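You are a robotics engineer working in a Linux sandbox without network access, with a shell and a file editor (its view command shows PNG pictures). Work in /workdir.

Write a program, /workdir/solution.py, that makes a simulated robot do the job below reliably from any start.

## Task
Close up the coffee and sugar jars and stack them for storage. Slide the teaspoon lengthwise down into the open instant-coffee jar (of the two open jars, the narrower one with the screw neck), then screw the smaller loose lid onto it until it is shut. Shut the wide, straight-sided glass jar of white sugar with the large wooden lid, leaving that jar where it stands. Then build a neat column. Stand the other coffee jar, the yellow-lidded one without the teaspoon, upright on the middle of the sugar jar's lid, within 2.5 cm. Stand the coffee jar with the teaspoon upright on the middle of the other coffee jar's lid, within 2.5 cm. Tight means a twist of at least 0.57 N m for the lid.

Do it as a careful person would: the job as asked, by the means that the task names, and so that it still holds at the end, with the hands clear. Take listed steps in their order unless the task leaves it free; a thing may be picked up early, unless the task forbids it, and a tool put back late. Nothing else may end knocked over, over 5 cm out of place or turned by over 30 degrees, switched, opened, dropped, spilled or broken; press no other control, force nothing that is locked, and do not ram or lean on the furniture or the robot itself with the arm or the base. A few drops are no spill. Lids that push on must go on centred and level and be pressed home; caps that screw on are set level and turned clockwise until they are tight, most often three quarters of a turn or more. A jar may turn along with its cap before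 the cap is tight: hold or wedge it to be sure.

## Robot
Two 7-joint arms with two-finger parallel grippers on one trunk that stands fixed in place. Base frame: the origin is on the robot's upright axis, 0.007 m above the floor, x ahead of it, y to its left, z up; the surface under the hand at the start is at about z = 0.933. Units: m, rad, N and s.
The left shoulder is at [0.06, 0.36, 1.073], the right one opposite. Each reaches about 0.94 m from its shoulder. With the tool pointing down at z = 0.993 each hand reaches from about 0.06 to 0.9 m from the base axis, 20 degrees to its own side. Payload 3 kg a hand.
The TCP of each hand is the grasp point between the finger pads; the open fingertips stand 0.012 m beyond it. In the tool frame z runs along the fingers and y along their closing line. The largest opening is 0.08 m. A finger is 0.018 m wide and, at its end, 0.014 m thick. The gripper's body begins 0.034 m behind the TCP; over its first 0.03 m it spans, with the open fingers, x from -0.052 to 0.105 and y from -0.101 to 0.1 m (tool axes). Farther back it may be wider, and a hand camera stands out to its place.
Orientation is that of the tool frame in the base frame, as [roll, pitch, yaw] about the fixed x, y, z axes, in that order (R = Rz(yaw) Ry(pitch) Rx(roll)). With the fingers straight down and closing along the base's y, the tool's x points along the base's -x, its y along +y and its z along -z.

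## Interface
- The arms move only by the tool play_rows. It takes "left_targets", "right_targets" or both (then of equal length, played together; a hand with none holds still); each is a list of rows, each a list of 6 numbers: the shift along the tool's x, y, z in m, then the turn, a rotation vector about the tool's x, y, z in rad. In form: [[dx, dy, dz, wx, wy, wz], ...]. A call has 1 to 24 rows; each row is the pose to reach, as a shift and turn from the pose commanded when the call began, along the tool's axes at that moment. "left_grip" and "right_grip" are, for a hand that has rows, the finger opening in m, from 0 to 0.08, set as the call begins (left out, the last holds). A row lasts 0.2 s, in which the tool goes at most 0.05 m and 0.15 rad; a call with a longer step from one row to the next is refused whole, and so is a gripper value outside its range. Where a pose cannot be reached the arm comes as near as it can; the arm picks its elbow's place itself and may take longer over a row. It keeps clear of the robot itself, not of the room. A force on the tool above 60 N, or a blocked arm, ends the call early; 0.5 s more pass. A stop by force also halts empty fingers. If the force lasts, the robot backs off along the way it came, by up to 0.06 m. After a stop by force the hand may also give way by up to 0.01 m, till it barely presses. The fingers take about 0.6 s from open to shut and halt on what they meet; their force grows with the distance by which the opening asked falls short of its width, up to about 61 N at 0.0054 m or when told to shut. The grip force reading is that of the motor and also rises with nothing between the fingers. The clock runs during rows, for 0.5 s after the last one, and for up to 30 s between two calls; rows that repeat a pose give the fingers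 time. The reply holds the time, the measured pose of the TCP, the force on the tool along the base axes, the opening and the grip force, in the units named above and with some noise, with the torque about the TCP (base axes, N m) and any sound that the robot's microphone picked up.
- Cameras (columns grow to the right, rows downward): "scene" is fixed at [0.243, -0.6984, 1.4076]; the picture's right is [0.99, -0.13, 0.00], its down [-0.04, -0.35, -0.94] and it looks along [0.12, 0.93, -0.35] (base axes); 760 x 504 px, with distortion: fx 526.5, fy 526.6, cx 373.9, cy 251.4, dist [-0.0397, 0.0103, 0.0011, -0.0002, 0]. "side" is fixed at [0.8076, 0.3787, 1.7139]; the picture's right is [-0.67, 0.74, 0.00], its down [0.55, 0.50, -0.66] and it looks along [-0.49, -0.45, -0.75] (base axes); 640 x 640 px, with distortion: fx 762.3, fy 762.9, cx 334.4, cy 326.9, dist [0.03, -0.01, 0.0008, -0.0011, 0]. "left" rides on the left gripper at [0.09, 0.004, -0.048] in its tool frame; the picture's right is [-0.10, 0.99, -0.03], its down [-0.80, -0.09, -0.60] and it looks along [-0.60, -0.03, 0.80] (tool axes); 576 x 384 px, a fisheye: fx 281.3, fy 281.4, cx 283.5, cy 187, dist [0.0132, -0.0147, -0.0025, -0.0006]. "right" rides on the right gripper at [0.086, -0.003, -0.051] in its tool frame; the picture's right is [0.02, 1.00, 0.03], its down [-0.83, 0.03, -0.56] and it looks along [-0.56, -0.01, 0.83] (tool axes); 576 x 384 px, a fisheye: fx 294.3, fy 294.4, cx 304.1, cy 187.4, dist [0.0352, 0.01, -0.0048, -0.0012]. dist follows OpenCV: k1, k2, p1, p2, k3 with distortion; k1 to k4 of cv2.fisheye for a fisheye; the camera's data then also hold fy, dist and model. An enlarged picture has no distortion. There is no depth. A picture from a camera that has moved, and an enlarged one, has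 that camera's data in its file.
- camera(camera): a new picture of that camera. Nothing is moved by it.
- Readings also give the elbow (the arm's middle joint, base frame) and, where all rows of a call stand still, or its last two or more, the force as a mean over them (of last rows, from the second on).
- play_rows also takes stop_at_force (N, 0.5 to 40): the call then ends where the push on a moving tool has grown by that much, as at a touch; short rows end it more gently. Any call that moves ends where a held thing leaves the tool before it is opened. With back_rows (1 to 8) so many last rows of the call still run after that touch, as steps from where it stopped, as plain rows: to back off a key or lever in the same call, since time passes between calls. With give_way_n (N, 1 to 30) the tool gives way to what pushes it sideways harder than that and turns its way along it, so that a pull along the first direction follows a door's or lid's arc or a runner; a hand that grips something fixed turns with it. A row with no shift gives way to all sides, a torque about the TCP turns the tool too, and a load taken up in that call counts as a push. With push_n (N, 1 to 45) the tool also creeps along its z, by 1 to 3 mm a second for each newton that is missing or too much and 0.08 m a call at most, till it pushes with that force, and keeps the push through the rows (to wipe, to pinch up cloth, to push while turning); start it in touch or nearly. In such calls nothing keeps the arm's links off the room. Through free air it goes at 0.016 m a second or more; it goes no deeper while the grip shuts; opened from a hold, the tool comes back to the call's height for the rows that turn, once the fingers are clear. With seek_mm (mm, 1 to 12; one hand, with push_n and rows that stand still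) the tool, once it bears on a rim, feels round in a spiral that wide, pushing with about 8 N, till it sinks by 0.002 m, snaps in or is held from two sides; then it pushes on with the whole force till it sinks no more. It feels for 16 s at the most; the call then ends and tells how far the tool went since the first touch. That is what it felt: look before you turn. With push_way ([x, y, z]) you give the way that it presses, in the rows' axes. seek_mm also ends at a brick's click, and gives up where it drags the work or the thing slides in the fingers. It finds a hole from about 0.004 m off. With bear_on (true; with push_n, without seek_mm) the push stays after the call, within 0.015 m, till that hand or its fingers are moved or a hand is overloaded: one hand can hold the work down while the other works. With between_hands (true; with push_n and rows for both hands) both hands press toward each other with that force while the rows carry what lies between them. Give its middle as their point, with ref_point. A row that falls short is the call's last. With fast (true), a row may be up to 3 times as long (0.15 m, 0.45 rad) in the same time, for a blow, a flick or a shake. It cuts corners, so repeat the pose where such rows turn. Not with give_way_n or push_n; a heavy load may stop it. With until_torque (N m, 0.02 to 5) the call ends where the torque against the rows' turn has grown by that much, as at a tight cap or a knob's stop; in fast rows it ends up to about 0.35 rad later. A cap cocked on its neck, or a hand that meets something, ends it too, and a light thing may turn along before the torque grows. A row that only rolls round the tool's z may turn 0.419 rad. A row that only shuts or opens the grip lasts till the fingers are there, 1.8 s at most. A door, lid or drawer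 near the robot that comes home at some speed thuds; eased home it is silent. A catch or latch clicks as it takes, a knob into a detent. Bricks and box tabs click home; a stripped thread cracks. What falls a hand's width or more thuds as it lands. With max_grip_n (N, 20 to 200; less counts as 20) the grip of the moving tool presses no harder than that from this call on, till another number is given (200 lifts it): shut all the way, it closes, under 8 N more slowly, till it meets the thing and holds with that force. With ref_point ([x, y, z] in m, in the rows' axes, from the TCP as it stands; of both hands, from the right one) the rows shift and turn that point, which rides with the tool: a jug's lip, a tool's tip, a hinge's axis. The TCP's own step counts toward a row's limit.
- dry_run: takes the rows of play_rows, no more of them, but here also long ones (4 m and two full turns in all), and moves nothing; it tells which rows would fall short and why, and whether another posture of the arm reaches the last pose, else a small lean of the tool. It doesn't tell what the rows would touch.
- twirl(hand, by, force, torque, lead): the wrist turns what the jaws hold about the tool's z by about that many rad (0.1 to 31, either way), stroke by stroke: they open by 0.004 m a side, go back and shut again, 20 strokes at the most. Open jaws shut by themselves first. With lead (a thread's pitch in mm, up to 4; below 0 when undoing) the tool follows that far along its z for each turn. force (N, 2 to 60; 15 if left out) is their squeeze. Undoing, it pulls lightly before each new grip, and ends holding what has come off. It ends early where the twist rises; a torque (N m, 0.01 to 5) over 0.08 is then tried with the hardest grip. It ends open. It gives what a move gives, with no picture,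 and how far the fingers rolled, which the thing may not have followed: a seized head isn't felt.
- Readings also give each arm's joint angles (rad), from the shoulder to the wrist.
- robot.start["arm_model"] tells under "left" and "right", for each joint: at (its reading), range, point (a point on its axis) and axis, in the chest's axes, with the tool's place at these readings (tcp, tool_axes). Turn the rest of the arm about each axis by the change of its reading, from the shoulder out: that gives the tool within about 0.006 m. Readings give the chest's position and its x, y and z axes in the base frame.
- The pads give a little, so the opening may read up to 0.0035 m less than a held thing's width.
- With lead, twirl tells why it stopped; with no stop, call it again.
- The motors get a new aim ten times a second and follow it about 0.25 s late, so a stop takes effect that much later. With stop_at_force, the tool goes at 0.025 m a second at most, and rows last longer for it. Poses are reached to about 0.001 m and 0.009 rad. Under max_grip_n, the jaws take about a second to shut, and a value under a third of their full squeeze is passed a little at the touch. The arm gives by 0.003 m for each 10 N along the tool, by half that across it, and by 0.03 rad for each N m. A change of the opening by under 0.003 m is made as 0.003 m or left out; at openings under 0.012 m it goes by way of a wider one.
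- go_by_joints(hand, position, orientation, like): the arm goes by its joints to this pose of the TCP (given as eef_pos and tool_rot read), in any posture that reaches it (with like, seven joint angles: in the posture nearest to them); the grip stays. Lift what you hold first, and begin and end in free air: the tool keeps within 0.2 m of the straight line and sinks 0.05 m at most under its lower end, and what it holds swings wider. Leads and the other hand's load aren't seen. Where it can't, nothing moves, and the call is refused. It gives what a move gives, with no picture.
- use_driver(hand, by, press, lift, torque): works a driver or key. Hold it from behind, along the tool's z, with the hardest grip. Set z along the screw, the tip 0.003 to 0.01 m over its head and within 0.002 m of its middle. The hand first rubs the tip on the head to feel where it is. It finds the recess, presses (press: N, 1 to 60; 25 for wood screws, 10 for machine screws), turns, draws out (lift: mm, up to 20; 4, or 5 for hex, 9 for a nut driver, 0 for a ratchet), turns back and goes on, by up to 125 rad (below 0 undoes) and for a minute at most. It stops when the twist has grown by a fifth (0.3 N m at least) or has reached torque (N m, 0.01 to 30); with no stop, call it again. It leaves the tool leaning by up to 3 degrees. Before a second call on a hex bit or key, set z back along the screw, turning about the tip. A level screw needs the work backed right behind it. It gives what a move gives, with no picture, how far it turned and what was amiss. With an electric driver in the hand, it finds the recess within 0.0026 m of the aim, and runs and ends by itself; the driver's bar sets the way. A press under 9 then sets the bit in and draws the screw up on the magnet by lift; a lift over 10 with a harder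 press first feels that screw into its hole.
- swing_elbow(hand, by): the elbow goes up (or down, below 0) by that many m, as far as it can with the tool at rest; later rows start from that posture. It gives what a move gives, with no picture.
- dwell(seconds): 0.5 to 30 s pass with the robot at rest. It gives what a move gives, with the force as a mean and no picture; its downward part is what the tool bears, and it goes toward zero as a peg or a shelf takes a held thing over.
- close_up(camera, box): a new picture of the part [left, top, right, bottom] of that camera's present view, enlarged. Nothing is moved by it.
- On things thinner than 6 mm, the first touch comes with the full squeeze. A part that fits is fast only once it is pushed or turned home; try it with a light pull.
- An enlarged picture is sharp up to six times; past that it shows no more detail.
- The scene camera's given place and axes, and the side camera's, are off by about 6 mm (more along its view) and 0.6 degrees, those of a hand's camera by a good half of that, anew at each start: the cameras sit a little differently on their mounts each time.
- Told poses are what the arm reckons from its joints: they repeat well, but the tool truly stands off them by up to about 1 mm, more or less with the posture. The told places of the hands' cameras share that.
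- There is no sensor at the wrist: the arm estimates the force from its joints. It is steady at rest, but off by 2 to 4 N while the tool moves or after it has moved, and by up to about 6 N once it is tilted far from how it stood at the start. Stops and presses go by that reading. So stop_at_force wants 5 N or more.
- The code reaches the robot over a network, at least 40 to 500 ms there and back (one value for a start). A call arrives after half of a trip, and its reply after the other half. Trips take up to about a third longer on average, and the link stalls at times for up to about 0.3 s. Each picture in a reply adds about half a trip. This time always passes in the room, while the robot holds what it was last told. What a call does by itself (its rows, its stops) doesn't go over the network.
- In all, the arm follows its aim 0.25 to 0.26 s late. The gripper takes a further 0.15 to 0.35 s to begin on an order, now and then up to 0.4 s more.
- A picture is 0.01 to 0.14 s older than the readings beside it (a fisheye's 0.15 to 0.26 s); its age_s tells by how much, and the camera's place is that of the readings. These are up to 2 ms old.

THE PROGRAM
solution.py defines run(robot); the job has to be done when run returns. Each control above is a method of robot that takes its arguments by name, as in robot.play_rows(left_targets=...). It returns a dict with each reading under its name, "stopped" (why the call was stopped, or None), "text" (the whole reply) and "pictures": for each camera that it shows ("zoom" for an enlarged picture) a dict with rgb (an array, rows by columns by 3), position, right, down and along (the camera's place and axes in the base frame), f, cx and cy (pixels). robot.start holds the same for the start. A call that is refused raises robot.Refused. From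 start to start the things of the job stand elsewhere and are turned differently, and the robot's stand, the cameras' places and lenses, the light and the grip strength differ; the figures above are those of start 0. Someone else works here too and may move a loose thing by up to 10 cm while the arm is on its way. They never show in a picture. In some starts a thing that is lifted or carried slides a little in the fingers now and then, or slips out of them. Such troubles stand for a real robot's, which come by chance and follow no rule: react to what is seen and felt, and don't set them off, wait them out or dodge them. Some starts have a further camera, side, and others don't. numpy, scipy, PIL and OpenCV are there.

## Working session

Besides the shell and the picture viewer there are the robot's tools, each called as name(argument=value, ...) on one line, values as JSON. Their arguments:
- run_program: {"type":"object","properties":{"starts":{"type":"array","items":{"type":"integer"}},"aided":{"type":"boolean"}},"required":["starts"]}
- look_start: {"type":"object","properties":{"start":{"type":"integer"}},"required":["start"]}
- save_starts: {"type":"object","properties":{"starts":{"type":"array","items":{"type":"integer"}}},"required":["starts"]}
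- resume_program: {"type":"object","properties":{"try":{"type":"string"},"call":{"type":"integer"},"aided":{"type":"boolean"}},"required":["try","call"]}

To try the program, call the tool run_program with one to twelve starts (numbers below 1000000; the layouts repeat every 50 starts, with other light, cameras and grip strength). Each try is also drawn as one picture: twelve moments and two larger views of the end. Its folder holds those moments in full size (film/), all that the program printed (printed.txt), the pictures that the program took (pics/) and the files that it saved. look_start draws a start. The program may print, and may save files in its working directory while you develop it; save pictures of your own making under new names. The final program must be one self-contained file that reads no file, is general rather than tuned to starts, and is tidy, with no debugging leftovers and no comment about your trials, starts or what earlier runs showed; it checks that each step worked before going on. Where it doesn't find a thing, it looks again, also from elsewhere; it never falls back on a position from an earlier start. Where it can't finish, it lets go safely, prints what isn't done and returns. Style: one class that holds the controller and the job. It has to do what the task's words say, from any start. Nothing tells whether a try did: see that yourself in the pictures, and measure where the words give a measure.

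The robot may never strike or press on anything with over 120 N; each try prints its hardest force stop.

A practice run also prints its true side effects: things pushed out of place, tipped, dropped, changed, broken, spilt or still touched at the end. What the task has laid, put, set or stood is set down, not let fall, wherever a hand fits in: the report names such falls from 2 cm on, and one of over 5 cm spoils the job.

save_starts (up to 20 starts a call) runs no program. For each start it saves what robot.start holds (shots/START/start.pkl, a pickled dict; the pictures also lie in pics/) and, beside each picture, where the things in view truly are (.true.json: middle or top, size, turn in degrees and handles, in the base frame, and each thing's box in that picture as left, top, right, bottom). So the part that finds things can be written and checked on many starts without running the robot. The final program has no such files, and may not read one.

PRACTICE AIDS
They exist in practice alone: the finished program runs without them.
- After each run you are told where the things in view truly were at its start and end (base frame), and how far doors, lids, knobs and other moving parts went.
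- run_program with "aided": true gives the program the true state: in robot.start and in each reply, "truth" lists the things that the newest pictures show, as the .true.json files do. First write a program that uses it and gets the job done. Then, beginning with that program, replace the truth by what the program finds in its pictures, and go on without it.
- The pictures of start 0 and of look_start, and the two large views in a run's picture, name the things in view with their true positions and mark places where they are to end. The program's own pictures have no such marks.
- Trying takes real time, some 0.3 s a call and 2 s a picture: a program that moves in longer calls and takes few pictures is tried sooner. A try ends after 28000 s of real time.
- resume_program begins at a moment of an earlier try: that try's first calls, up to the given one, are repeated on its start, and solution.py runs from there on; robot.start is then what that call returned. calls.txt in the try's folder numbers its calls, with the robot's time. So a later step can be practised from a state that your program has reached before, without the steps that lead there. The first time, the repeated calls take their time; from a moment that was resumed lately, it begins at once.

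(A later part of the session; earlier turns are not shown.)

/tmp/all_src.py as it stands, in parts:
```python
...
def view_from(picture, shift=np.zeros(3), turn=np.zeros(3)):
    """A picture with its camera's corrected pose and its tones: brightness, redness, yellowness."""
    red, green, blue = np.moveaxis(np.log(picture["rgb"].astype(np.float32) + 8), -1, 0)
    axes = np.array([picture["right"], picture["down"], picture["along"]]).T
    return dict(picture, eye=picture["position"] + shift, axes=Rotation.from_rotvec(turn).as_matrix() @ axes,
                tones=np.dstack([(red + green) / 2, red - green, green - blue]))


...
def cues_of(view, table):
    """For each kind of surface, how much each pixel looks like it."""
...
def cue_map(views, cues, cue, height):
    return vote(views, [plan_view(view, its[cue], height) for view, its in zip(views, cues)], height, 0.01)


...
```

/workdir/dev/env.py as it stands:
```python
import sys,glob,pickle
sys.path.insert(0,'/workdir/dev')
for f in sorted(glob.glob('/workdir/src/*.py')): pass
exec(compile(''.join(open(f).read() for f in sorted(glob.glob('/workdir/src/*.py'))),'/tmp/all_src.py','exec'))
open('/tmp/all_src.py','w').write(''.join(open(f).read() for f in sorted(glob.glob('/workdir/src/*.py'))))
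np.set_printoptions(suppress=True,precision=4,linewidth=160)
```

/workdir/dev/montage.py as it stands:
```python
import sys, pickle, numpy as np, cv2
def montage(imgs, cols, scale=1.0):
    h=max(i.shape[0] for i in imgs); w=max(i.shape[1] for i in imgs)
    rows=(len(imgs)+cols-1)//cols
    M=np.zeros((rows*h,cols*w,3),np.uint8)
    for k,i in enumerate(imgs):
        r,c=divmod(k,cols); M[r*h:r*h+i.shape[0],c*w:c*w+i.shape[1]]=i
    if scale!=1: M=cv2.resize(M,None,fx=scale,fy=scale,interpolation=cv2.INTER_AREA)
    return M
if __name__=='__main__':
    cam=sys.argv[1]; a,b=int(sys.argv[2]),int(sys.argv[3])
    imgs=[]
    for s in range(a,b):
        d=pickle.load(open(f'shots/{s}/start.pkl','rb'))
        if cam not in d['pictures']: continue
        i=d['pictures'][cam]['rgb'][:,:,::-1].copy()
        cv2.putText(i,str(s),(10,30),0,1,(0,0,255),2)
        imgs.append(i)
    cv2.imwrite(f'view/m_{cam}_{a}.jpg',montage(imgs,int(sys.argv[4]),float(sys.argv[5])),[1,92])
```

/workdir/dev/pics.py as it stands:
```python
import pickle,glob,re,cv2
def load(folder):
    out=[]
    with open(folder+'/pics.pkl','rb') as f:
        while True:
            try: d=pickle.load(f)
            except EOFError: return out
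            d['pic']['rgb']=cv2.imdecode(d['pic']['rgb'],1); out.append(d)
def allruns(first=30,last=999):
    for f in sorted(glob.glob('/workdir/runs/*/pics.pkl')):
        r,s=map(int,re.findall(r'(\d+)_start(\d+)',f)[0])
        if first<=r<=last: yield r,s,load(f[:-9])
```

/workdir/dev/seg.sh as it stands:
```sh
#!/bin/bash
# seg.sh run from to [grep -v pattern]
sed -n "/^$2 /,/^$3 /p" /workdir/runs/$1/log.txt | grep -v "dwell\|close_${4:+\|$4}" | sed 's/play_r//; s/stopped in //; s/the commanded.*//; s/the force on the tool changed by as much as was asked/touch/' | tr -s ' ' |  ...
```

run_program(starts=[11,15,16,20,21,22,23,24,25,26,27,28], aided=true)

```text
start 11: the program ran to its end; ended at 673 s after 344 calls; force stops 0; side effects: none; picture: runs/038_start11/film.png
truly, at the start (base frame, m): teaspoon middle [0.537, -0.001, 0.946], turned -28.0 degrees; coffee jar top [0.612, 0.175, 0.943], turned -125.0 degrees; coffee jar middle [0.612, 0.175, 1.021], turned -125.0 degrees; glass storage jar middle [0.697, -0.255, 1.021], turned 123.0 degrees; coffee jar middle [0.801, 0.097, 1.021], turned -91.0 degrees; lid middle [0.597, -0.122, 0.952], turned -79.0 degrees; lid middle [0.801, 0.097, 1.093], turned -91.0 degrees
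truly, at the end (base frame, m): teaspoon middle [0.698, -0.259, 1.352], turned -59.0 degrees; coffee jar top [0.698, -0.255, 1.289], turned 95.0 degrees; coffee jar middle [0.698, -0.255, 1.367], turned 95.0 degrees; glass storage jar middle [0.696, -0.255, 1.021], turned 124.0 degrees; coffee jar middle [0.697, -0.256, 1.2], turned -131.0 degrees; lid middle [0.696, -0.255, 1.106], turned -79.0 degrees; lid middle [0.697, -0.256, 1.272], turned -131.0 degrees; lid middle [0.698, -0.255, 1.439], turned 151.0 degrees
truly, parts that move: spray bottle trigger turns from 0 (shut) to 20 (open) degrees: -0 at the start, -0 to -0 on the way, -0 at the end
  drag 153 [0.64 0.  ]
  slide 194 wood r [ 1. -0.  3.] tilt 5 h 0.16
   255 heard: pop
  shift 284 jar [0.58 0.12]
The job is done.
END 344 caught True wood [0, 0, 85] full [1, -1, 94] jar [1, 1, 167] cap [0, 0, 72] spoon [0, -4, -15] cpu 54

start 15: the program ran to its end; ended at 729 s after 325 calls; force stops 0; side effects: none; picture: runs/038_start15/film.png
truly, at the start (base frame, m): teaspoon middle [0.352, -0.031, 0.94], turned -40.0 degrees; coffee jar top [0.348, 0.096, 0.937], turned 25.0 degrees; coffee jar middle [0.348, 0.096, 1.014], turned 25.0 degrees; glass storage jar middle [0.465, -0.219, 1.015], turned 23.0 degrees; coffee jar middle [0.561, -0.047, 1.014], turned 108.0 degrees; lid middle [0.31, -0.186, 0.945], turned -96.0 degrees; lid middle [0.561, -0.047, 1.086], turned 108.0 degrees; lid middle [0.551, 0.159, 0.946], turned -96.0 degrees
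truly, at the end (base frame, m): teaspoon middle [0.467, -0.22, 1.346], turned -52.0 degrees; coffee jar top [0.465, -0.218, 1.283], turned 69.0 degrees; coffee jar middle [0.465, -0.218, 1.36], turned 69.0 degrees; glass storage jar middle [0.465, -0.219, 1.015], turned 23.0 degrees; coffee jar middle [0.465, -0.22, 1.194], turned 109.0 degrees; lid middle [0.465, -0.219, 1.099], turned -61.0 degrees; lid middle [0.465, -0.22, 1.266], turned 109.0 degrees; enamel mug middle [0.367, -0.607, 0.973], turned -73.0 degrees; lid middle [0.465, -0.218, 1.432], turned -34.0 degrees
truly, parts that move: spray bottle trigger turns from 0 (shut) to 20 (open) degrees: -0 at the start, -0 to -0 on the way, -0 at the end
  drag 159 [0.54 0.14]
The job is done.
END 325 caught True wood [0, 0, 84] full [0, -1, 95] jar [0, 2, 166] cap [0, 0, 72] spoon [2, -2, -14] cpu 56

start 16: the program ran to its end; ended at 676 s after 338 calls; force stops 0; side effects: none; picture: runs/038_start16/film.png
truly, at the start (base frame, m): teaspoon middle [0.365, -0.001, 0.938], turned -127.0 degrees; coffee jar top [0.268, 0.132, 0.935], turned 160.0 degrees; coffee jar middle [0.268, 0.132, 1.013], turned 160.0 degrees; glass storage jar middle [0.439, -0.289, 1.013], turned 34.0 degrees; coffee jar middle [0.548, 0.077, 1.013], turned -130.0 degrees; lid middle [0.314, -0.171, 0.944], turned -87.0 degrees; lid middle [0.548, 0.077, 1.085], turned -130.0 degrees; spray bottle trigger middle [0.786, -0.425, 1.156], turned to -0.0 degrees (shut 0.0, open 20.0); saucer middle [0.644, -0.372, 0.942], turned -52.0 degrees
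truly, at the end (base frame, m): coffee jar top [0.439, -0.287, 1.281], turned 74.0 degrees; coffee jar middle [0.439, -0.287, 1.358], turned 74.0 degrees; glass storage jar middle [0.438, -0.286, 1.013], turned 34.0 degrees; coffee jar middle [0.439, -0.286, 1.192], turned -131.0 degrees; lid middle [0.438, -0.286, 1.098], turned -123.0 degrees; lid middle [0.439, -0.286, 1.264], turned -131.0 degrees; lid middle [0.439, -0.287, 1.43], turned -23.0 degrees
truly, parts that move: spray bottle trigger turns from 0 (shut) to 20 (open) degrees: -0 at the start, -0 to -0 on the way, -0 at the end
  slide 40 spoon l [3. 0. 2.] tilt 3 h 0.39
  moved 73 spoon [17. -3. -6.] yaw 5 tilt 66 hands [0.62, 0.14]
  drag 159 [ 0.48 -0.1 ]
  survey 203 6 fu 0.61/0.42 su 0.43/0.12 jafu 0.38/0.01 wo 0.33/0.04 []
The job is done.
END 338 caught True wood [0, 0, 85] full [1, 0, 94] jar [0, -1, 166] cap [0, 0, 72] spoon [-2, -3, -14] cpu 53

start 20: the program ran to its end; ended at 659 s after 330 calls; force stops 0; side effects: none; picture: runs/038_start20/film.png
truly, at the start (base frame, m): teaspoon middle [0.242, -0.017, 0.941], turned 61.0 degrees; coffee jar top [0.313, 0.112, 0.938], turned -84.0 degrees; coffee jar middle [0.313, 0.112, 1.016], turned -84.0 degrees; glass storage jar middle [0.343, -0.374, 1.016], turned -119.0 degrees; coffee jar middle [0.537, -0.023, 1.016], turned -6.0 degrees; lid middle [0.279, -0.161, 0.947], turned -99.0 degrees; lid middle [0.537, -0.023, 1.088], turned -6.0 degrees; spray bottle trigger middle [0.688, -0.523, 1.159], turned to -0.0 degrees (shut 0.0, open 20.0); saucer middle [0.522, -0.334, 0.944], turned -95.0 degrees
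truly, at the end (base frame, m): teaspoon middle [0.347, -0.379, 1.347], turned -22.0 degrees; coffee jar top [0.345, -0.376, 1.284], turned 162.0 degrees; coffee jar middle [0.345, -0.376, 1.362], turned 162.0 degrees; glass storage jar middle [0.343, -0.374, 1.016], turned -119.0 degrees; coffee jar middle [0.344, -0.375, 1.195], turned -8.0 degrees; lid middle [0.343, -0.374, 1.101], turned -134.0 degrees; lid middle [0.344, -0.375, 1.267], turned -8.0 degrees; lid middle [0.345, -0.376, 1.434], turned -114.0 degrees
truly, parts that move: spray bottle trigger turns from 0 (shut) to 20 (open) degrees: -0 at the start, -0 to -0 on the way, -0 at the end
  drag 172 [0.36 0.  ]
The job is done.
END 330 caught True wood [0, 0, 85] full [1, -1, 94] jar [1, -1, 167] cap [0, 0, 72] spoon [2, -3, -15] cpu 52

start 21: the program ran to its end; ended at 590 s after 308 calls; force stops 0; side effects: none; picture: runs/038_start21/film.png
truly, at the start (base frame, m): teaspoon middle [0.398, -0.005, 0.954], turned 133.0 degrees; coffee jar top [0.433, 0.156, 0.951], turned 95.0 degrees; coffee jar middle [0.433, 0.156, 1.028], turned 95.0 degrees; glass storage jar middle [0.598, -0.022, 1.029], turned 17.0 degrees; coffee jar middle [0.718, 0.041, 1.028], turned -87.0 degrees; lid middle [0.464, -0.14, 0.959], turned -88.0 degrees; lid middle [0.718, 0.041, 1.1], turned -87.0 degrees
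truly, at the end (base frame, m): teaspoon middle [0.597, -0.026, 1.36], turned -87.0 degrees; coffee jar top [0.598, -0.022, 1.296], turned -53.0 degrees; coffee jar middle [0.598, -0.022, 1.374], turned -53.0 degrees; glass storage jar middle [0.598, -0.022, 1.029], turned 17.0 degrees; coffee jar middle [0.598, -0.022, 1.208], turned -87.0 degrees; lid middle [0.598, -0.022, 1.113], turned -89.0 degrees; lid middle [0.598, -0.022, 1.28], turned -87.0 degrees; enamel mug middle [0.505, -0.472, 0.987], turned -118.0 degrees
truly, parts that move: spray bottle trigger turns from 0 (shut) to 20 (open) degrees: -0 at the start, -0 to -0 on the way, -0 at the end
   251 heard: pop
The job is done.
END 308 caught True wood [0, 0, 84] full [0, 0, 95] jar [0, 0, 166] cap [0, 0, 72] spoon [-1, -4, -14] cpu 24

start 22: the program ran to its end; ended at 735 s after 414 calls; force stops 0; side effects: none; picture: runs/038_start22/film.png
truly, at the start (base frame, m): teaspoon middle [0.312, 0.149, 0.956], turned -13.0 degrees; coffee jar top [0.396, 0.245, 0.953], turned 8.0 degrees; coffee jar middle [0.396, 0.245, 1.03], turned 8.0 degrees; glass storage jar middle [0.483, -0.144, 1.031], turned 112.0 degrees; coffee jar middle [0.53, 0.004, 1.03], turned 13.0 degrees; lid middle [0.342, -0.178, 0.961], turned -82.0 degrees; lid middle [0.53, 0.004, 1.102], turned 13.0 degrees; lid middle [0.545, 0.218, 0.962], turned -84.0 degrees
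truly, at the end (base frame, m): coffee jar top [0.488, -0.146, 1.298], turned -73.0 degrees; coffee jar middle [0.488, -0.146, 1.376], turned -73.0 degrees; glass storage jar middle [0.483, -0.144, 1.031], turned 112.0 degrees; coffee jar middle [0.485, -0.146, 1.21], turned 14.0 degrees; lid middle [0.483, -0.144, 1.115], turned -97.0 degrees; lid middle [0.485, -0.146, 1.282], turned 14.0 degrees; lid middle [0.488, -0.146, 1.448], turned -39.0 degrees; enamel mug middle [0.362, -0.54, 0.989], turned -37.0 degrees
truly, parts that move: spray bottle trigger turns from 0 (shut) to 20 (open) degrees: -0 at the start, -0 to -0 on the way, -0 at the end
  shift 79 jar [0.32 0.34]
  drag 221 [ 0.38 -0.34]
  survey 270 6 fu 0.70/0.64 su 0.48/0.11 jafu 0.49/0.03 wo 0.35/0.05 []
The job is done.
END 414 caught True wood [0, 0, 84] full [2, -2, 95] jar [3, 0, 166] cap [0, 0, 72] spoon [4, 0, -14] cpu 49

start 23: the program ran to its end; ended at 557 s after 282 calls; force stops 0; side effects: none; picture: runs/038_start23/film.png
truly, at the start (base frame, m): teaspoon middle [0.261, 0.174, 0.942], turned -70.0 degrees; coffee jar top [0.289, 0.327, 0.939], turned 160.0 degrees; coffee jar middle [0.289, 0.327, 1.016], turned 160.0 degrees; glass storage jar middle [0.51, -0.108, 1.017], turned 153.0 degrees; coffee jar middle [0.467, 0.046, 1.016], turned -101.0 degrees; lid middle [0.298, -0.115, 0.948], turned -83.0 degrees; lid middle [0.467, 0.046, 1.088], turned -101.0 degrees; lid middle [0.483, 0.273, 0.948], turned -88.0 degrees
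truly, at the end (base frame, m): teaspoon middle [0.508, -0.109, 1.348], turned -51.0 degrees; coffee jar top [0.506, -0.107, 1.285], turned 7.0 degrees; coffee jar middle [0.506, -0.107, 1.362], turned 7.0 degrees; glass storage jar middle [0.51, -0.108, 1.017], turned 153.0 degrees; coffee jar middle [0.51, -0.107, 1.196], turned -101.0 degrees; lid middle [0.51, -0.108, 1.102], turned -80.0 degrees; lid middle [0.51, -0.107, 1.268], turned -101.0 degrees; lid middle [0.506, -0.107, 1.434], turned 124.0 degrees; enamel mug middle [0.352, -0.406, 0.975], turned -131.0 degrees
truly, parts that move: spray bottle trigger turns from 0 (shut) to 20 (open) degrees: -0 at the start, -0 to -0 on the way, -0 at the end
   264 heard: pop
The job is done.
END 282 caught True wood [0, 0, 85] full [0, 1, 94] jar [-4, 0, 166] cap [0, 0, 72] spoon [2, -2, -14] cpu 45

start 24: the program ran to its end; ended at 606 s after 292 calls; force stops 0; side effects: none; picture: runs/038_start24/film.png
truly, at the start (base frame, m): teaspoon middle [0.482, 0.115, 0.938], turned -56.0 degrees; coffee jar top [0.613, 0.112, 0.935], turned 86.0 degrees; coffee jar middle [0.613, 0.112, 1.013], turned 86.0 degrees; glass storage jar middle [0.651, -0.115, 1.013], turned -168.0 degrees; coffee jar middle [0.791, -0.03, 1.013], turned -100.0 degrees; lid middle [0.502, -0.164, 0.944], turned -90.0 degrees; lid middle [0.791, -0.03, 1.085], turned -100.0 degrees
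truly, at the end (base frame, m): teaspoon middle [0.65, -0.117, 1.344], turned -54.0 degrees; coffee jar top [0.648, -0.114, 1.281], turned -23.0 degrees; coffee jar middle [0.648, -0.114, 1.358], turned -23.0 degrees; glass storage jar middle [0.651, -0.115, 1.013], turned -168.0 degrees; coffee jar middle [0.649, -0.114, 1.192], turned -101.0 degrees; lid middle [0.651, -0.115, 1.098], turned -94.0 degrees; lid middle [0.649, -0.114, 1.264], turned -101.0 degrees; enamel mug middle [0.486, -0.597, 0.971], turned -107.0 degrees
truly, parts that move: spray bottle trigger turns from 0 (shut) to 20 (open) degrees: -0 at the start, -0 to -0 on the way, -0 at the end
The job is done.
END 292 caught True wood [0, 0, 85] full [-2, 1, 94] jar [-1, 0, 166] cap [0, 0, 72] spoon [2, -3, -14] cpu 23

start 25: the program ran to its end; ended at 651 s after 338 calls; force stops 0; side effects: none; picture: runs/038_start25/film.png
truly, at the start (base frame, m): teaspoon middle [0.278, 0.112, 0.939], turned 91.0 degrees; coffee jar top [0.381, 0.185, 0.936], turned 104.0 degrees; coffee jar middle [0.381, 0.185, 1.013], turned 104.0 degrees; glass storage jar middle [0.532, -0.15, 1.014], turned -3.0 degrees; coffee jar middle [0.533, 0.102, 1.013], turned -82.0 degrees; lid middle [0.298, -0.122, 0.945], turned -97.0 degrees; lid middle [0.533, 0.102, 1.085], turned -82.0 degrees; lid middle [0.521, 0.257, 0.945], turned -87.0 degrees
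truly, at the end (base frame, m): teaspoon middle [0.529, -0.153, 1.345], turned -112.0 degrees; coffee jar top [0.53, -0.149, 1.282], turned -53.0 degrees; coffee jar middle [0.53, -0.149, 1.36], turned -53.0 degrees; glass storage jar middle [0.532, -0.15, 1.014], turned -3.0 degrees; coffee jar middle [0.531, -0.151, 1.193], turned -81.0 degrees; lid middle [0.532, -0.15, 1.099], turned -97.0 degrees; lid middle [0.531, -0.151, 1.265], turned -81.0 degrees; lid middle [0.53, -0.149, 1.432], turned 98.0 degrees; enamel mug middle [0.336, -0.433, 0.972], turned -88.0 degrees; spray bottle trigger middle [0.722, -0.443, 1.157], turned to -0.0 degrees (shut 0.0, open 20.0)
truly, parts that move: spray bottle trigger turns from 0 (shut) to 20 (open) degrees: -0 at the start, -0 to -0 on the way, -0 at the end
Trouble 40 while putting the teaspoon into the coffee jar: a move ended early (stopped in row 4 (left hand): the held thing left the tool; the commanded pose is now the measured one)
  survey 70 6 wo 0.34/0.10 ca 0.59/0.11 fu 0.54/0.10 su 0.42/0.15 ja 0.17/0.05 sp 0.95/0.32 []
  slide 119 spoon r [ 1. -6. -0.] tilt 87 h 0.02
  moved 121 spoon [-11.  -7.  -2.] yaw -32 tilt 76 hands [0.58, 0.14]
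The job is done.
END 338 caught True wood [0, 0, 85] full [-1, -1, 94] jar [-1, 2, 167] cap [0, 0, 72] spoon [-1, -4, -15] cpu 43

start 26: the program ran to its end; ended at 735 s after 374 calls; force stops 0; side effects: none; picture: runs/038_start26/film.png
truly, at the start (base frame, m): teaspoon middle [0.315, 0.104, 0.938], turned 77.0 degrees; coffee jar top [0.418, 0.167, 0.935], turned 108.0 degrees; coffee jar middle [0.418, 0.167, 1.012], turned 108.0 degrees; glass storage jar middle [0.374, -0.371, 1.013], turned 6.0 degrees; coffee jar middle [0.531, -0.009, 1.012], turned 57.0 degrees; lid middle [0.312, -0.197, 0.944], turned -94.0 degrees; lid middle [0.531, -0.009, 1.084], turned 57.0 degrees
truly, at the end (base frame, m): teaspoon middle [0.377, -0.373, 1.344], turned -19.0 degrees; coffee jar top [0.374, -0.371, 1.281], turned 74.0 degrees; coffee jar middle [0.374, -0.371, 1.358], turned 74.0 degrees; glass storage jar middle [0.375, -0.371, 1.013], turned 6.0 degrees; coffee jar middle [0.375, -0.371, 1.192], turned 57.0 degrees; lid middle [0.375, -0.371, 1.098], turned -94.0 degrees; lid middle [0.375, -0.371, 1.264], turned 57.0 degrees; lid middle [0.374, -0.371, 1.43], turned 33.0 degrees; spray bottle trigger middle [0.73, -0.541, 1.156], turned to -0.0 degrees (shut 0.0, open 20.0); enamel mug middle [0.352, -0.557, 0.971], turned -118.0 degrees
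truly, parts that move: spray bottle trigger turns from 0 (shut) to 20 (open) degrees: -0 at the start, -0 to -0 on the way, -0 at the end
  shift 81 jar [0.34 0.34]
  drag 209 [ 0.32 -0.08]
The job is done.
END 374 caught True wood [0, 0, 85] full [0, 0, 94] jar [-1, 0, 166] cap [0, 0, 72] spoon [3, -2, -14] cpu 50

start 27: the program ran to its end; ended at 1298 s after 641 calls; force stops 0; side effects: none; picture: runs/038_start27/film.png
truly, at the start (base frame, m): teaspoon middle [0.215, 0.151, 0.948], turned 126.0 degrees; coffee jar top [0.328, 0.119, 0.945], turned 102.0 degrees; coffee jar middle [0.328, 0.119, 1.023], turned 102.0 degrees; glass storage jar middle [0.448, -0.202, 1.023], turned -144.0 degrees; coffee jar middle [0.493, 0.096, 1.023], turned -142.0 degrees; lid middle [0.281, -0.189, 0.954], turned -85.0 degrees; lid middle [0.493, 0.096, 1.095], turned -142.0 degrees; lid middle [0.479, 0.199, 0.954], turned -91.0 degrees; badly stained scouring sponge middle [0.614, 0.411, 0.962]; spray bottle trigger middle [0.725, -0.478, 1.167], turned to -0.0 degrees (shut 0.0, open 20.0)
truly, at the end (base frame, m): teaspoon middle [0.257, 0.108, 0.948], turned 126.0 degrees; coffee jar top [0.328, 0.119, 0.945], turned 102.0 degrees; coffee jar middle [0.328, 0.119, 1.023], turned 102.0 degrees; glass storage jar middle [0.448, -0.202, 1.023], turned -144.0 degrees; coffee jar middle [0.493, 0.096, 1.023], turned -142.0 degrees; lid middle [0.281, -0.189, 0.954], turned -85.0 degrees; lid middle [0.493, 0.096, 1.095], turned -142.0 degrees; enamel mug middle [0.399, -0.578, 0.981], turned -67.0 degrees
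truly, parts that move: spray bottle trigger turns from 0 (shut) to 20 (open) degrees: -0 at the start, -0 to -0 on the way, -0 at the end
  moved 32 spoon [ 37. -38.   1.] yaw 0 tilt 0 hands [0.58, 0.07]
  moved 33 spoon [ 5. -5. -1.] yaw 0 tilt 0 hands [0.6, 0.08]
  there? 34 spoon False [  3.3 -12.7 171.4] q 0.12 true err -41.2 41.7 -2.0 yaw -2.4
  survey 62 6 wo 0.33/0.05 ca 0.60/0.11 fu 0.65/0.03 su 0.52/0.11 ja 0.15/0.05 sp 0.16/0.16 []
  survey 91 6 wo 0.32/0.05 ca 0.60/0.11 fu 0.71/0.04 su 0.52/0.11 ja 0.15/0.04 sp 0.20/0.17 []
  survey 120 6 wo 0.33/0.05 ca 0.60/0.11 fu 0.71/0.04 su 0.52/0.11 ja 0.17/0.04 sp 0.16/0.16 []
  survey 150 6 wo 0.33/0.05 ca 0.60/0.11 fu 0.66/0.03 su 0.52/0.11 ja 0.16/0.05 sp 0.16/0.16 []
Trouble 150 while putting the teaspoon into the coffee jar: the teaspoon cannot be made out
Trouble 272 while putting the teaspoon into the coffee jar: the teaspoon cannot be made out
Trouble 396 while putting the teaspoon into the coffee jar: the teaspoon cannot be made out
Trouble 519 while putting the teaspoon into the coffee jar: the teaspoon cannot be made out
Trouble 636 while putting the teaspoon into the coffee jar: the teaspoon cannot be made out
Not done: putting the teaspoon into the coffee jar; setting the cap on that jar; screwing the cap down; tightening the cap; shutting the sugar jar; standing the full coffee jar on the sugar jar; standing the jar with the teaspoon on top
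END 641 caught False wood [-167, 13, -69] full [212, 285, 69] jar [-165, 23, 0] cap [151, 80, -69] spoon [-71, -11, -75] cpu 143

start 28: the program ran to its end; ended at 678 s after 338 calls; force stops 0; side effects: none; picture: runs/038_start28/film.png
truly, at the start (base frame, m): teaspoon middle [0.425, 0.111, 0.951], turned -131.0 degrees; coffee jar top [0.274, 0.081, 0.948], turned 64.0 degrees; coffee jar middle [0.274, 0.081, 1.026], turned 64.0 degrees; glass storage jar middle [0.474, -0.118, 1.026], turned -47.0 degrees; coffee jar middle [0.58, 0.027, 1.026], turned -77.0 degrees; lid middle [0.325, -0.156, 0.957], turned -85.0 degrees; lid middle [0.58, 0.027, 1.098], turned -77.0 degrees; lid middle [0.504, 0.212, 0.957], turned -91.0 degrees; spray bottle trigger middle [0.788, -0.443, 1.169], turned to -0.0 degrees (shut 0.0, open 20.0); saucer middle [0.62, -0.277, 0.954], turned -98.0 degrees; badly stained scouring sponge middle [0.649, 0.441, 0.965]
truly, at the end (base frame, m): teaspoon middle [0.469, -0.12, 1.357], turned -158.0 degrees; coffee jar top [0.472, -0.119, 1.294], turned -5.0 degrees; coffee jar middle [0.472, -0.119, 1.372], turned -5.0 degrees; glass storage jar middle [0.474, -0.118, 1.026], turned -47.0 degrees; coffee jar middle [0.473, -0.118, 1.205], turned -117.0 degrees; lid middle [0.474, -0.118, 1.111], turned -85.0 degrees; lid middle [0.473, -0.118, 1.277], turned -117.0 degrees; lid middle [0.473, -0.119, 1.444], turned -45.0 degrees; enamel mug middle [0.349, -0.545, 0.984], turned -59.0 degrees
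truly, parts that move: spray bottle trigger turns from 0 (shut) to 20 (open) degrees: -0 at the start, -0 to -0 on the way, -0 at the end
  slide 58 spoon r [-5.  1.  0.] tilt 84 h 0.28
  drag 154 [ 0.36 -0.32]
Trouble 186 while shutting the sugar jar: a move ended early (out of reach)
  slide 221 wood l [-2. -1. -3.] tilt 6 h 0.15
   279 heard: pop
The job is done.
END 338 caught True wood [0, 0, 85] full [-1, 0, 94] jar [-1, -1, 167] cap [1, 0, 72] spoon [-3, -1, -15] cpu 47
```

```bash
cd /workdir && echo "== 25"; dev/seg.sh 038_start25 35 43; echo "== 16"; dev/seg.sh 038_start16 166 178 "plan look"; echo "== 22"; dev/seg.sh 038_start22 232 244 "plan look"; echo "== 28"; dev/seg.sh 038_start28 181 189; grep "^186 " runs/038_start28/log.txt | cut -c200-600
```

```text
== 25
35 63s l [0.2777 0.0919 0.9544] h90 t0 F[0.2 0.1 0.5] Tz -0.29 g 0.0348 
36 66s l [0.2779 0.092 0.9447] h90 t-0 F[-0.7 -1.5 0.3] Tz -0.39 g 0.0348 STOP row 9 (left hand): touch; 
37 67s l [0.278 0.0919 0.9457] h90 t-0 F[-0.5 -1.3 0.6] Tz -0.4 g 0.0348 
38 68s l [0.2779 0.0919 0.9457] h90 t-0 F[-0.6 -1.3 0.6] Tz -0.39 g 0.0064 
 ~ spoon [0.277 0.112 0.939] yaw 90 tilt 0 z [0.932 0.946] in l [20. -1. 7.]
 felt [0.0021] True table err before -1.4 after 0.6
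39 70s l [0.278 0.092 1.0031] h90 t-0 F[-0.4 -0.6 -0.4] Tz -0.31 g 0.0064 
 ~ spoon [0.278 0.113 0.996] yaw 90 tilt 0 z [0.989 1.003] in l [21. 0. 7.]
40 72s l [0.2783 0.0925 1.0763] h90 t-0 F[ 0.1 -2.3 -0.4] Tz -0.13 g 0.0 STOP row 4 (left hand): the held thing left the tool; 
 ~ spoon [0.283 0.059 0.939] yaw 87 tilt 18 z [0.928 0.951]
Trouble 40 while putting the teaspoon into the coffee jar: a move ended early (row 4 (left hand): the held thing left the tool; 
42 77s l [0.2784 0.0924 1.1365] h90 t-0 F[-0.7 0. -0.6] Tz -0.17 g 0.0 
43 78s l [0.2782 0.0928 1.2328] h90 t-0 F[ 0.2 -0.9 -0.7] Tz -0.14 g 0.0 
== 16
166 354s go_by_ r [ 0.3127 -0.1722 1.2316] h240 t28 F[0.3 2. 1.1] Tz 0.04 g 0.0798 
167 356s r [ 0.3126 -0.1723 1.2316] h240 t28 F[0.5 2.1 1.2] Tz 0.02 g 0.0499 
168 359s r [ 0.3131 -0.1726 1.0318] h240 t28 F[0.4 2.2 1.7] Tz 0.05 g 0.0499 
 fit wood [-0.6 -0.4 0. ] q 0.60
 there? 170 wood True [-0.6 -0.4 0. ] q 0.60 true err -0.1 0.2 1.4
171 362s r [ 0.3127 -0.1727 0.9847] h240 t28 F[0.7 0.8 1.5] Tz -0.02 g 0.0499 
172 365s r [ 0.3132 -0.1723 0.9717] h240 t28 F[0. 1.4 1.6] Tz 0.19 g 0.0499 STOP row 13 (right hand): touch; 
173 366s r [ 0.3134 -0.172 0.9717] h240 t28 F[-2.9 0.2 17.2] Tz 0.17 g 0.0499 
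174 371s r [ 0.4787 -0.1014 0.9712] h240 t28 F[-1.6 0.4 7.3] Tz 0.09 g 0.0499 
 ~ wood [ 0.451 -0.112 0.944] yaw -87 tilt 0 z [0.931 0.957] in r [ 7. 19. 35.]
175 373s r [ 0.4787 -0.1018 1.0325] h240 t28 F[ 0.5 1.5 -0.2] Tz -0.08 g 0.0499 
176 376s r [ 0.4787 -0.102 1.2319] h240 t28 F[0.6 1.4 0.8] Tz -0.03 g 0.0499 
177 377s go_by_ r [ 0.4959 -0.0808 1.2342] h240 t23 F[-0.7 1.8 0.8] Tz -0.02 g 0.0499 
== 22
232 414s l [ 0.344 -0.1788 1.2489] h336 t28 F[-0.6 1.2 1.6] Tz -0.19 g 0.05 
233 418s l [ 0.3437 -0.1783 1.0479] h336 t28 F[ 1.6 -0.5 2.8] Tz -0.04 g 0.05 
 fit wood [-0.7 -0.2 0. ] q 0.68
 there? 235 wood True [-0.7 -0.2 0. ] q 0.68 true err 0.1 0.6 -0.7
236 421s l [ 0.3442 -0.1783 0.9999] h336 t28 F[ 0.9 -0.2 1.5] Tz -0.11 g 0.05 
237 424s l [ 0.3439 -0.1788 0.9891] h336 t28 F[ 1.4 -0.8 3.7] Tz -0.25 g 0.05 STOP row 11 (left hand): touch; 
238 424s l [ 0.344 -0.179 0.989] h336 t29 F[ 1.5 -0.4 8.6] Tz -0.26 g 0.05 
239 429s l [ 0.3821 -0.3408 0.9858] h336 t29 F[0.1 0.9 0.8] Tz -0.26 g 0.05 
 ~ wood [ 0.369 -0.258 0.961] yaw -97 tilt 0 z [0.949 0.974] in l [-52. -70. -0.]
240 431s l [ 0.3819 -0.3407 1.048 ] h336 t29 F[-0.1 -0.7 0.9] Tz -0.41 g 0.05 
241 434s l [ 0.3817 -0.3404 1.2289] h336 t29 F[ 0.6 1.9 -0.6] Tz -0.36 g 0.05 
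242 435s go_by_ l [ 0.3552 -0.3275 1.2529] h330 t23 F[ 0.2 -1. 1.2] Tz -0.26 g 0.05 
== 28
181 361s go_by_ r [ 0.3962 -0.3619 1.2533] h220 t2 F[-0.4 -0.6 0.4] Tz 0.07 g 0.0782 
182 364s go_by_ r [ 0.4133 -0.3644 1.2454] h320 t-28 F[ 0.8 -3.4 1.6] Tz 0.03 g 0.0782 
183 366s r [ 0.4131 -0.3643 1.2453] h320 t-28 F[ 1. -2.5 2. ] Tz 0.05 g 0.0502 
184 370s go_by_ l [ 0.3053 -0.2746 1.2454] h320 t45 F[-0.7 -0.6 1.4] Tz -0.03 g 0.0499 
185 371s l [ 0.3066 -0.275 1.2448] h-40 t45 F[-0.7 -1.6 1.6] Tz 0.06 g 0.0499 
186 374s l [ 0.3069 -0.2746 1.0576] h-40 t45 F[-1.7 -1.3 1.6] Tz 0.23 g 0.0499 | r [ 0.413 -0.3636 1.057 ] h320 t-28 F[ 0.9 -1.6 1.3] Tz 0.11 g 0.0502 ['left hand out of reach, approached as far as th
Trouble 186 while shutting the sugar jar: a move ended early (out of reach)
188 379s l [ 0.307 -0.2744 1.118 ] h-40 t45 F[-1.4 -0.9 1.4] Tz 0.01 g 0.0499 
189 381s r [ 0.4131 -0.364 1.1166] h320 t-28 F[ 0.9 -1.6 2.9] Tz 0.02 g 0.0502 
d as far as the arm can: row 12 (row 12: the arm would meet the other arm; short by 0.005 m and 0.0 rad)']
```

```bash
cd /workdir && cat dev/v_surv.py; python3 dev/v_surv.py 038_start27 1
```

```text
exec(open('/workdir/dev/env.py').read())
from pics import load
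from montage import montage
D=[d for d in load(sys.argv[1]) if d['tag']=='survey'][int(sys.argv[2]):][:6]; T=D[-1]['tr']['sugar'][5]
V=[view_from(d['pic']) for d in D]; C=[cues_of(v,T) for v in V]
bare=vote(V,[plan_view(v,c['table'],T+0.005) for v,c in zip(V,C)],T,0.01)
g=lambda a: np.dstack([a*255]*3).astype(np.uint8)
cv2.imwrite('view/a.jpg',montage([V[i]['rgb'][:,:,::-1] for i in (0,2,3,5)]+[g(C[5]['table']),g(bare)],2),[1,92])Traceback (most recent call last):
  File "/workdir/dev/v_surv.py", line 4, in <module>
    D=[d for d in load(sys.argv[1]) if d['tag']=='survey'][int(sys.argv[2]):][:6]; T=D[-1]['tr']['sugar'][5]
                  ~~~~^^^^^^^^^^^^^
  File "/workdir/dev/pics.py", line 4, in load
    with open(folder+'/pics.pkl','rb') as f:
         ~~~~^^^^^^^^^^^^^^^^^^^^^^^^^
FileNotFoundError: [Errno 2] No such file or directory: '038_start27/pics.pkl'
```

View /workdir/view/a.jpg

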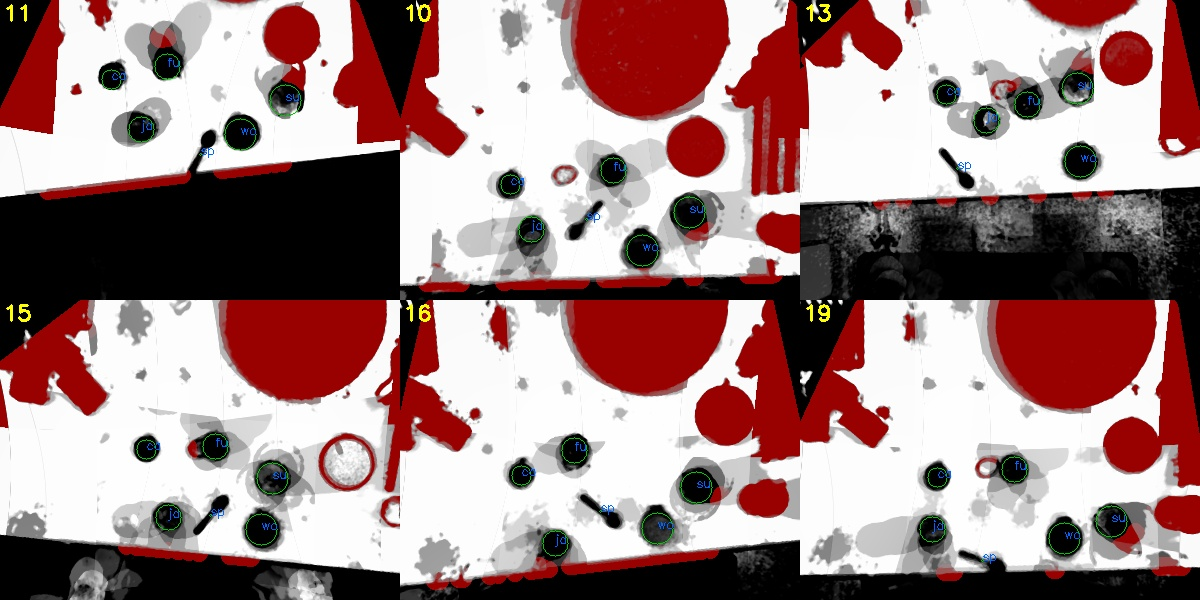

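```bash
cd /workdir && for f in $(grep -l "  drag" runs/03[2-8]*/log.txt); do echo -n "$(echo $f | cut -d/ -f2) "; awk '/  drag/{d=1} d&&/as much as was asked/{t=1;next} t==1&&/^[0-9]/{a=$0;t=2;next} t==2&&/^[0-9]/{b=$0;t=3;next} t==3&&/~ wood/{match(a,/t-?[0-9]+ F\[[^]]*\]/);A=substr(a,RSTART,RLENGTH);match(b,/F\[[^]]*\]/);B=substr(b,RSTART,RLENGTH);match($0,/in [lr].*/);print A,B,substr($0,RSTART,RLENGTH);t=0;d=0}' $f | tr -s ' ' | tr '\n' ';'; echo; done
cat > dev/v_surv.py <<'EOF'
exec(open('/workdir/dev/env.py').read())
from pics import load
from montage import montage
D=[d for d in load('runs/'+sys.argv[1]) if d['tag']=='survey'][6*int(sys.argv[2]):][:6]; T=D[-1]['tr']['sugar'][5]
V=[view_from(d['pic']) for d in D]; C=[cues_of(v,T) for v in V]
g=lambda a: np.dstack([a*255]*3).astype(np.uint8)[::-1,::-1]
cv2.imwrite('view/a.jpg',montage([V[i]['rgb'][:,:,::-1] for i in (0,1)]+[g(cue_map(V,C,k,T+0.005)) for k in ('table','smooth')],2),[1,92])
EOF
python3 dev/v_surv.py 038_start27 1
```

```text
035_start10 t-0 F[ 1.4 -4.4 8.7] F[-3.2 -2.4 10.3] in r [-0. -1. 25.];
036_start14 t0 F[-2.6 0.4 7. ] F[-4.2 3.1 6. ] in l [-1. -1. 26.];
036_start15 
036_start19 t-0 F[-0.9 0.9 6.7] F[-0.4 -2.4 5.2] in l [-1. 0. 25.];
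038_start11 t0 F[-3.1 -0.8 6.1] F[-2.5 -1.5 5.4] in r [-1. -0. 26.];
038_start15 t0 F[-1.7 -1.5 9.8] F[-2.7 -3.7 10.1] in r [ 0. -0. 25.];
038_start16 t28 F[-2.9 0.2 17.2] F[-1.6 0.4 7.3] in r [ 7. 19. 35.];
038_start20 t0 F[0.6 3.5 7.1] F[-0.8 -1. 6.5] in l [-1. -1. 25.];
038_start22 t29 F[ 1.5 -0.4 8.6] F[0.1 0.9 0.8] in l [-52. -70. -0.];
038_start26 t-0 F[ 0.6 -0.2 7.2] F[ 0.6 -3.4 6.9] in l [-6. -6. 24.];
038_start28 t0 F[-2. -1.3 7.9] F[-1.5 1.5 7.4] in l [-0. -1. 26.];
```

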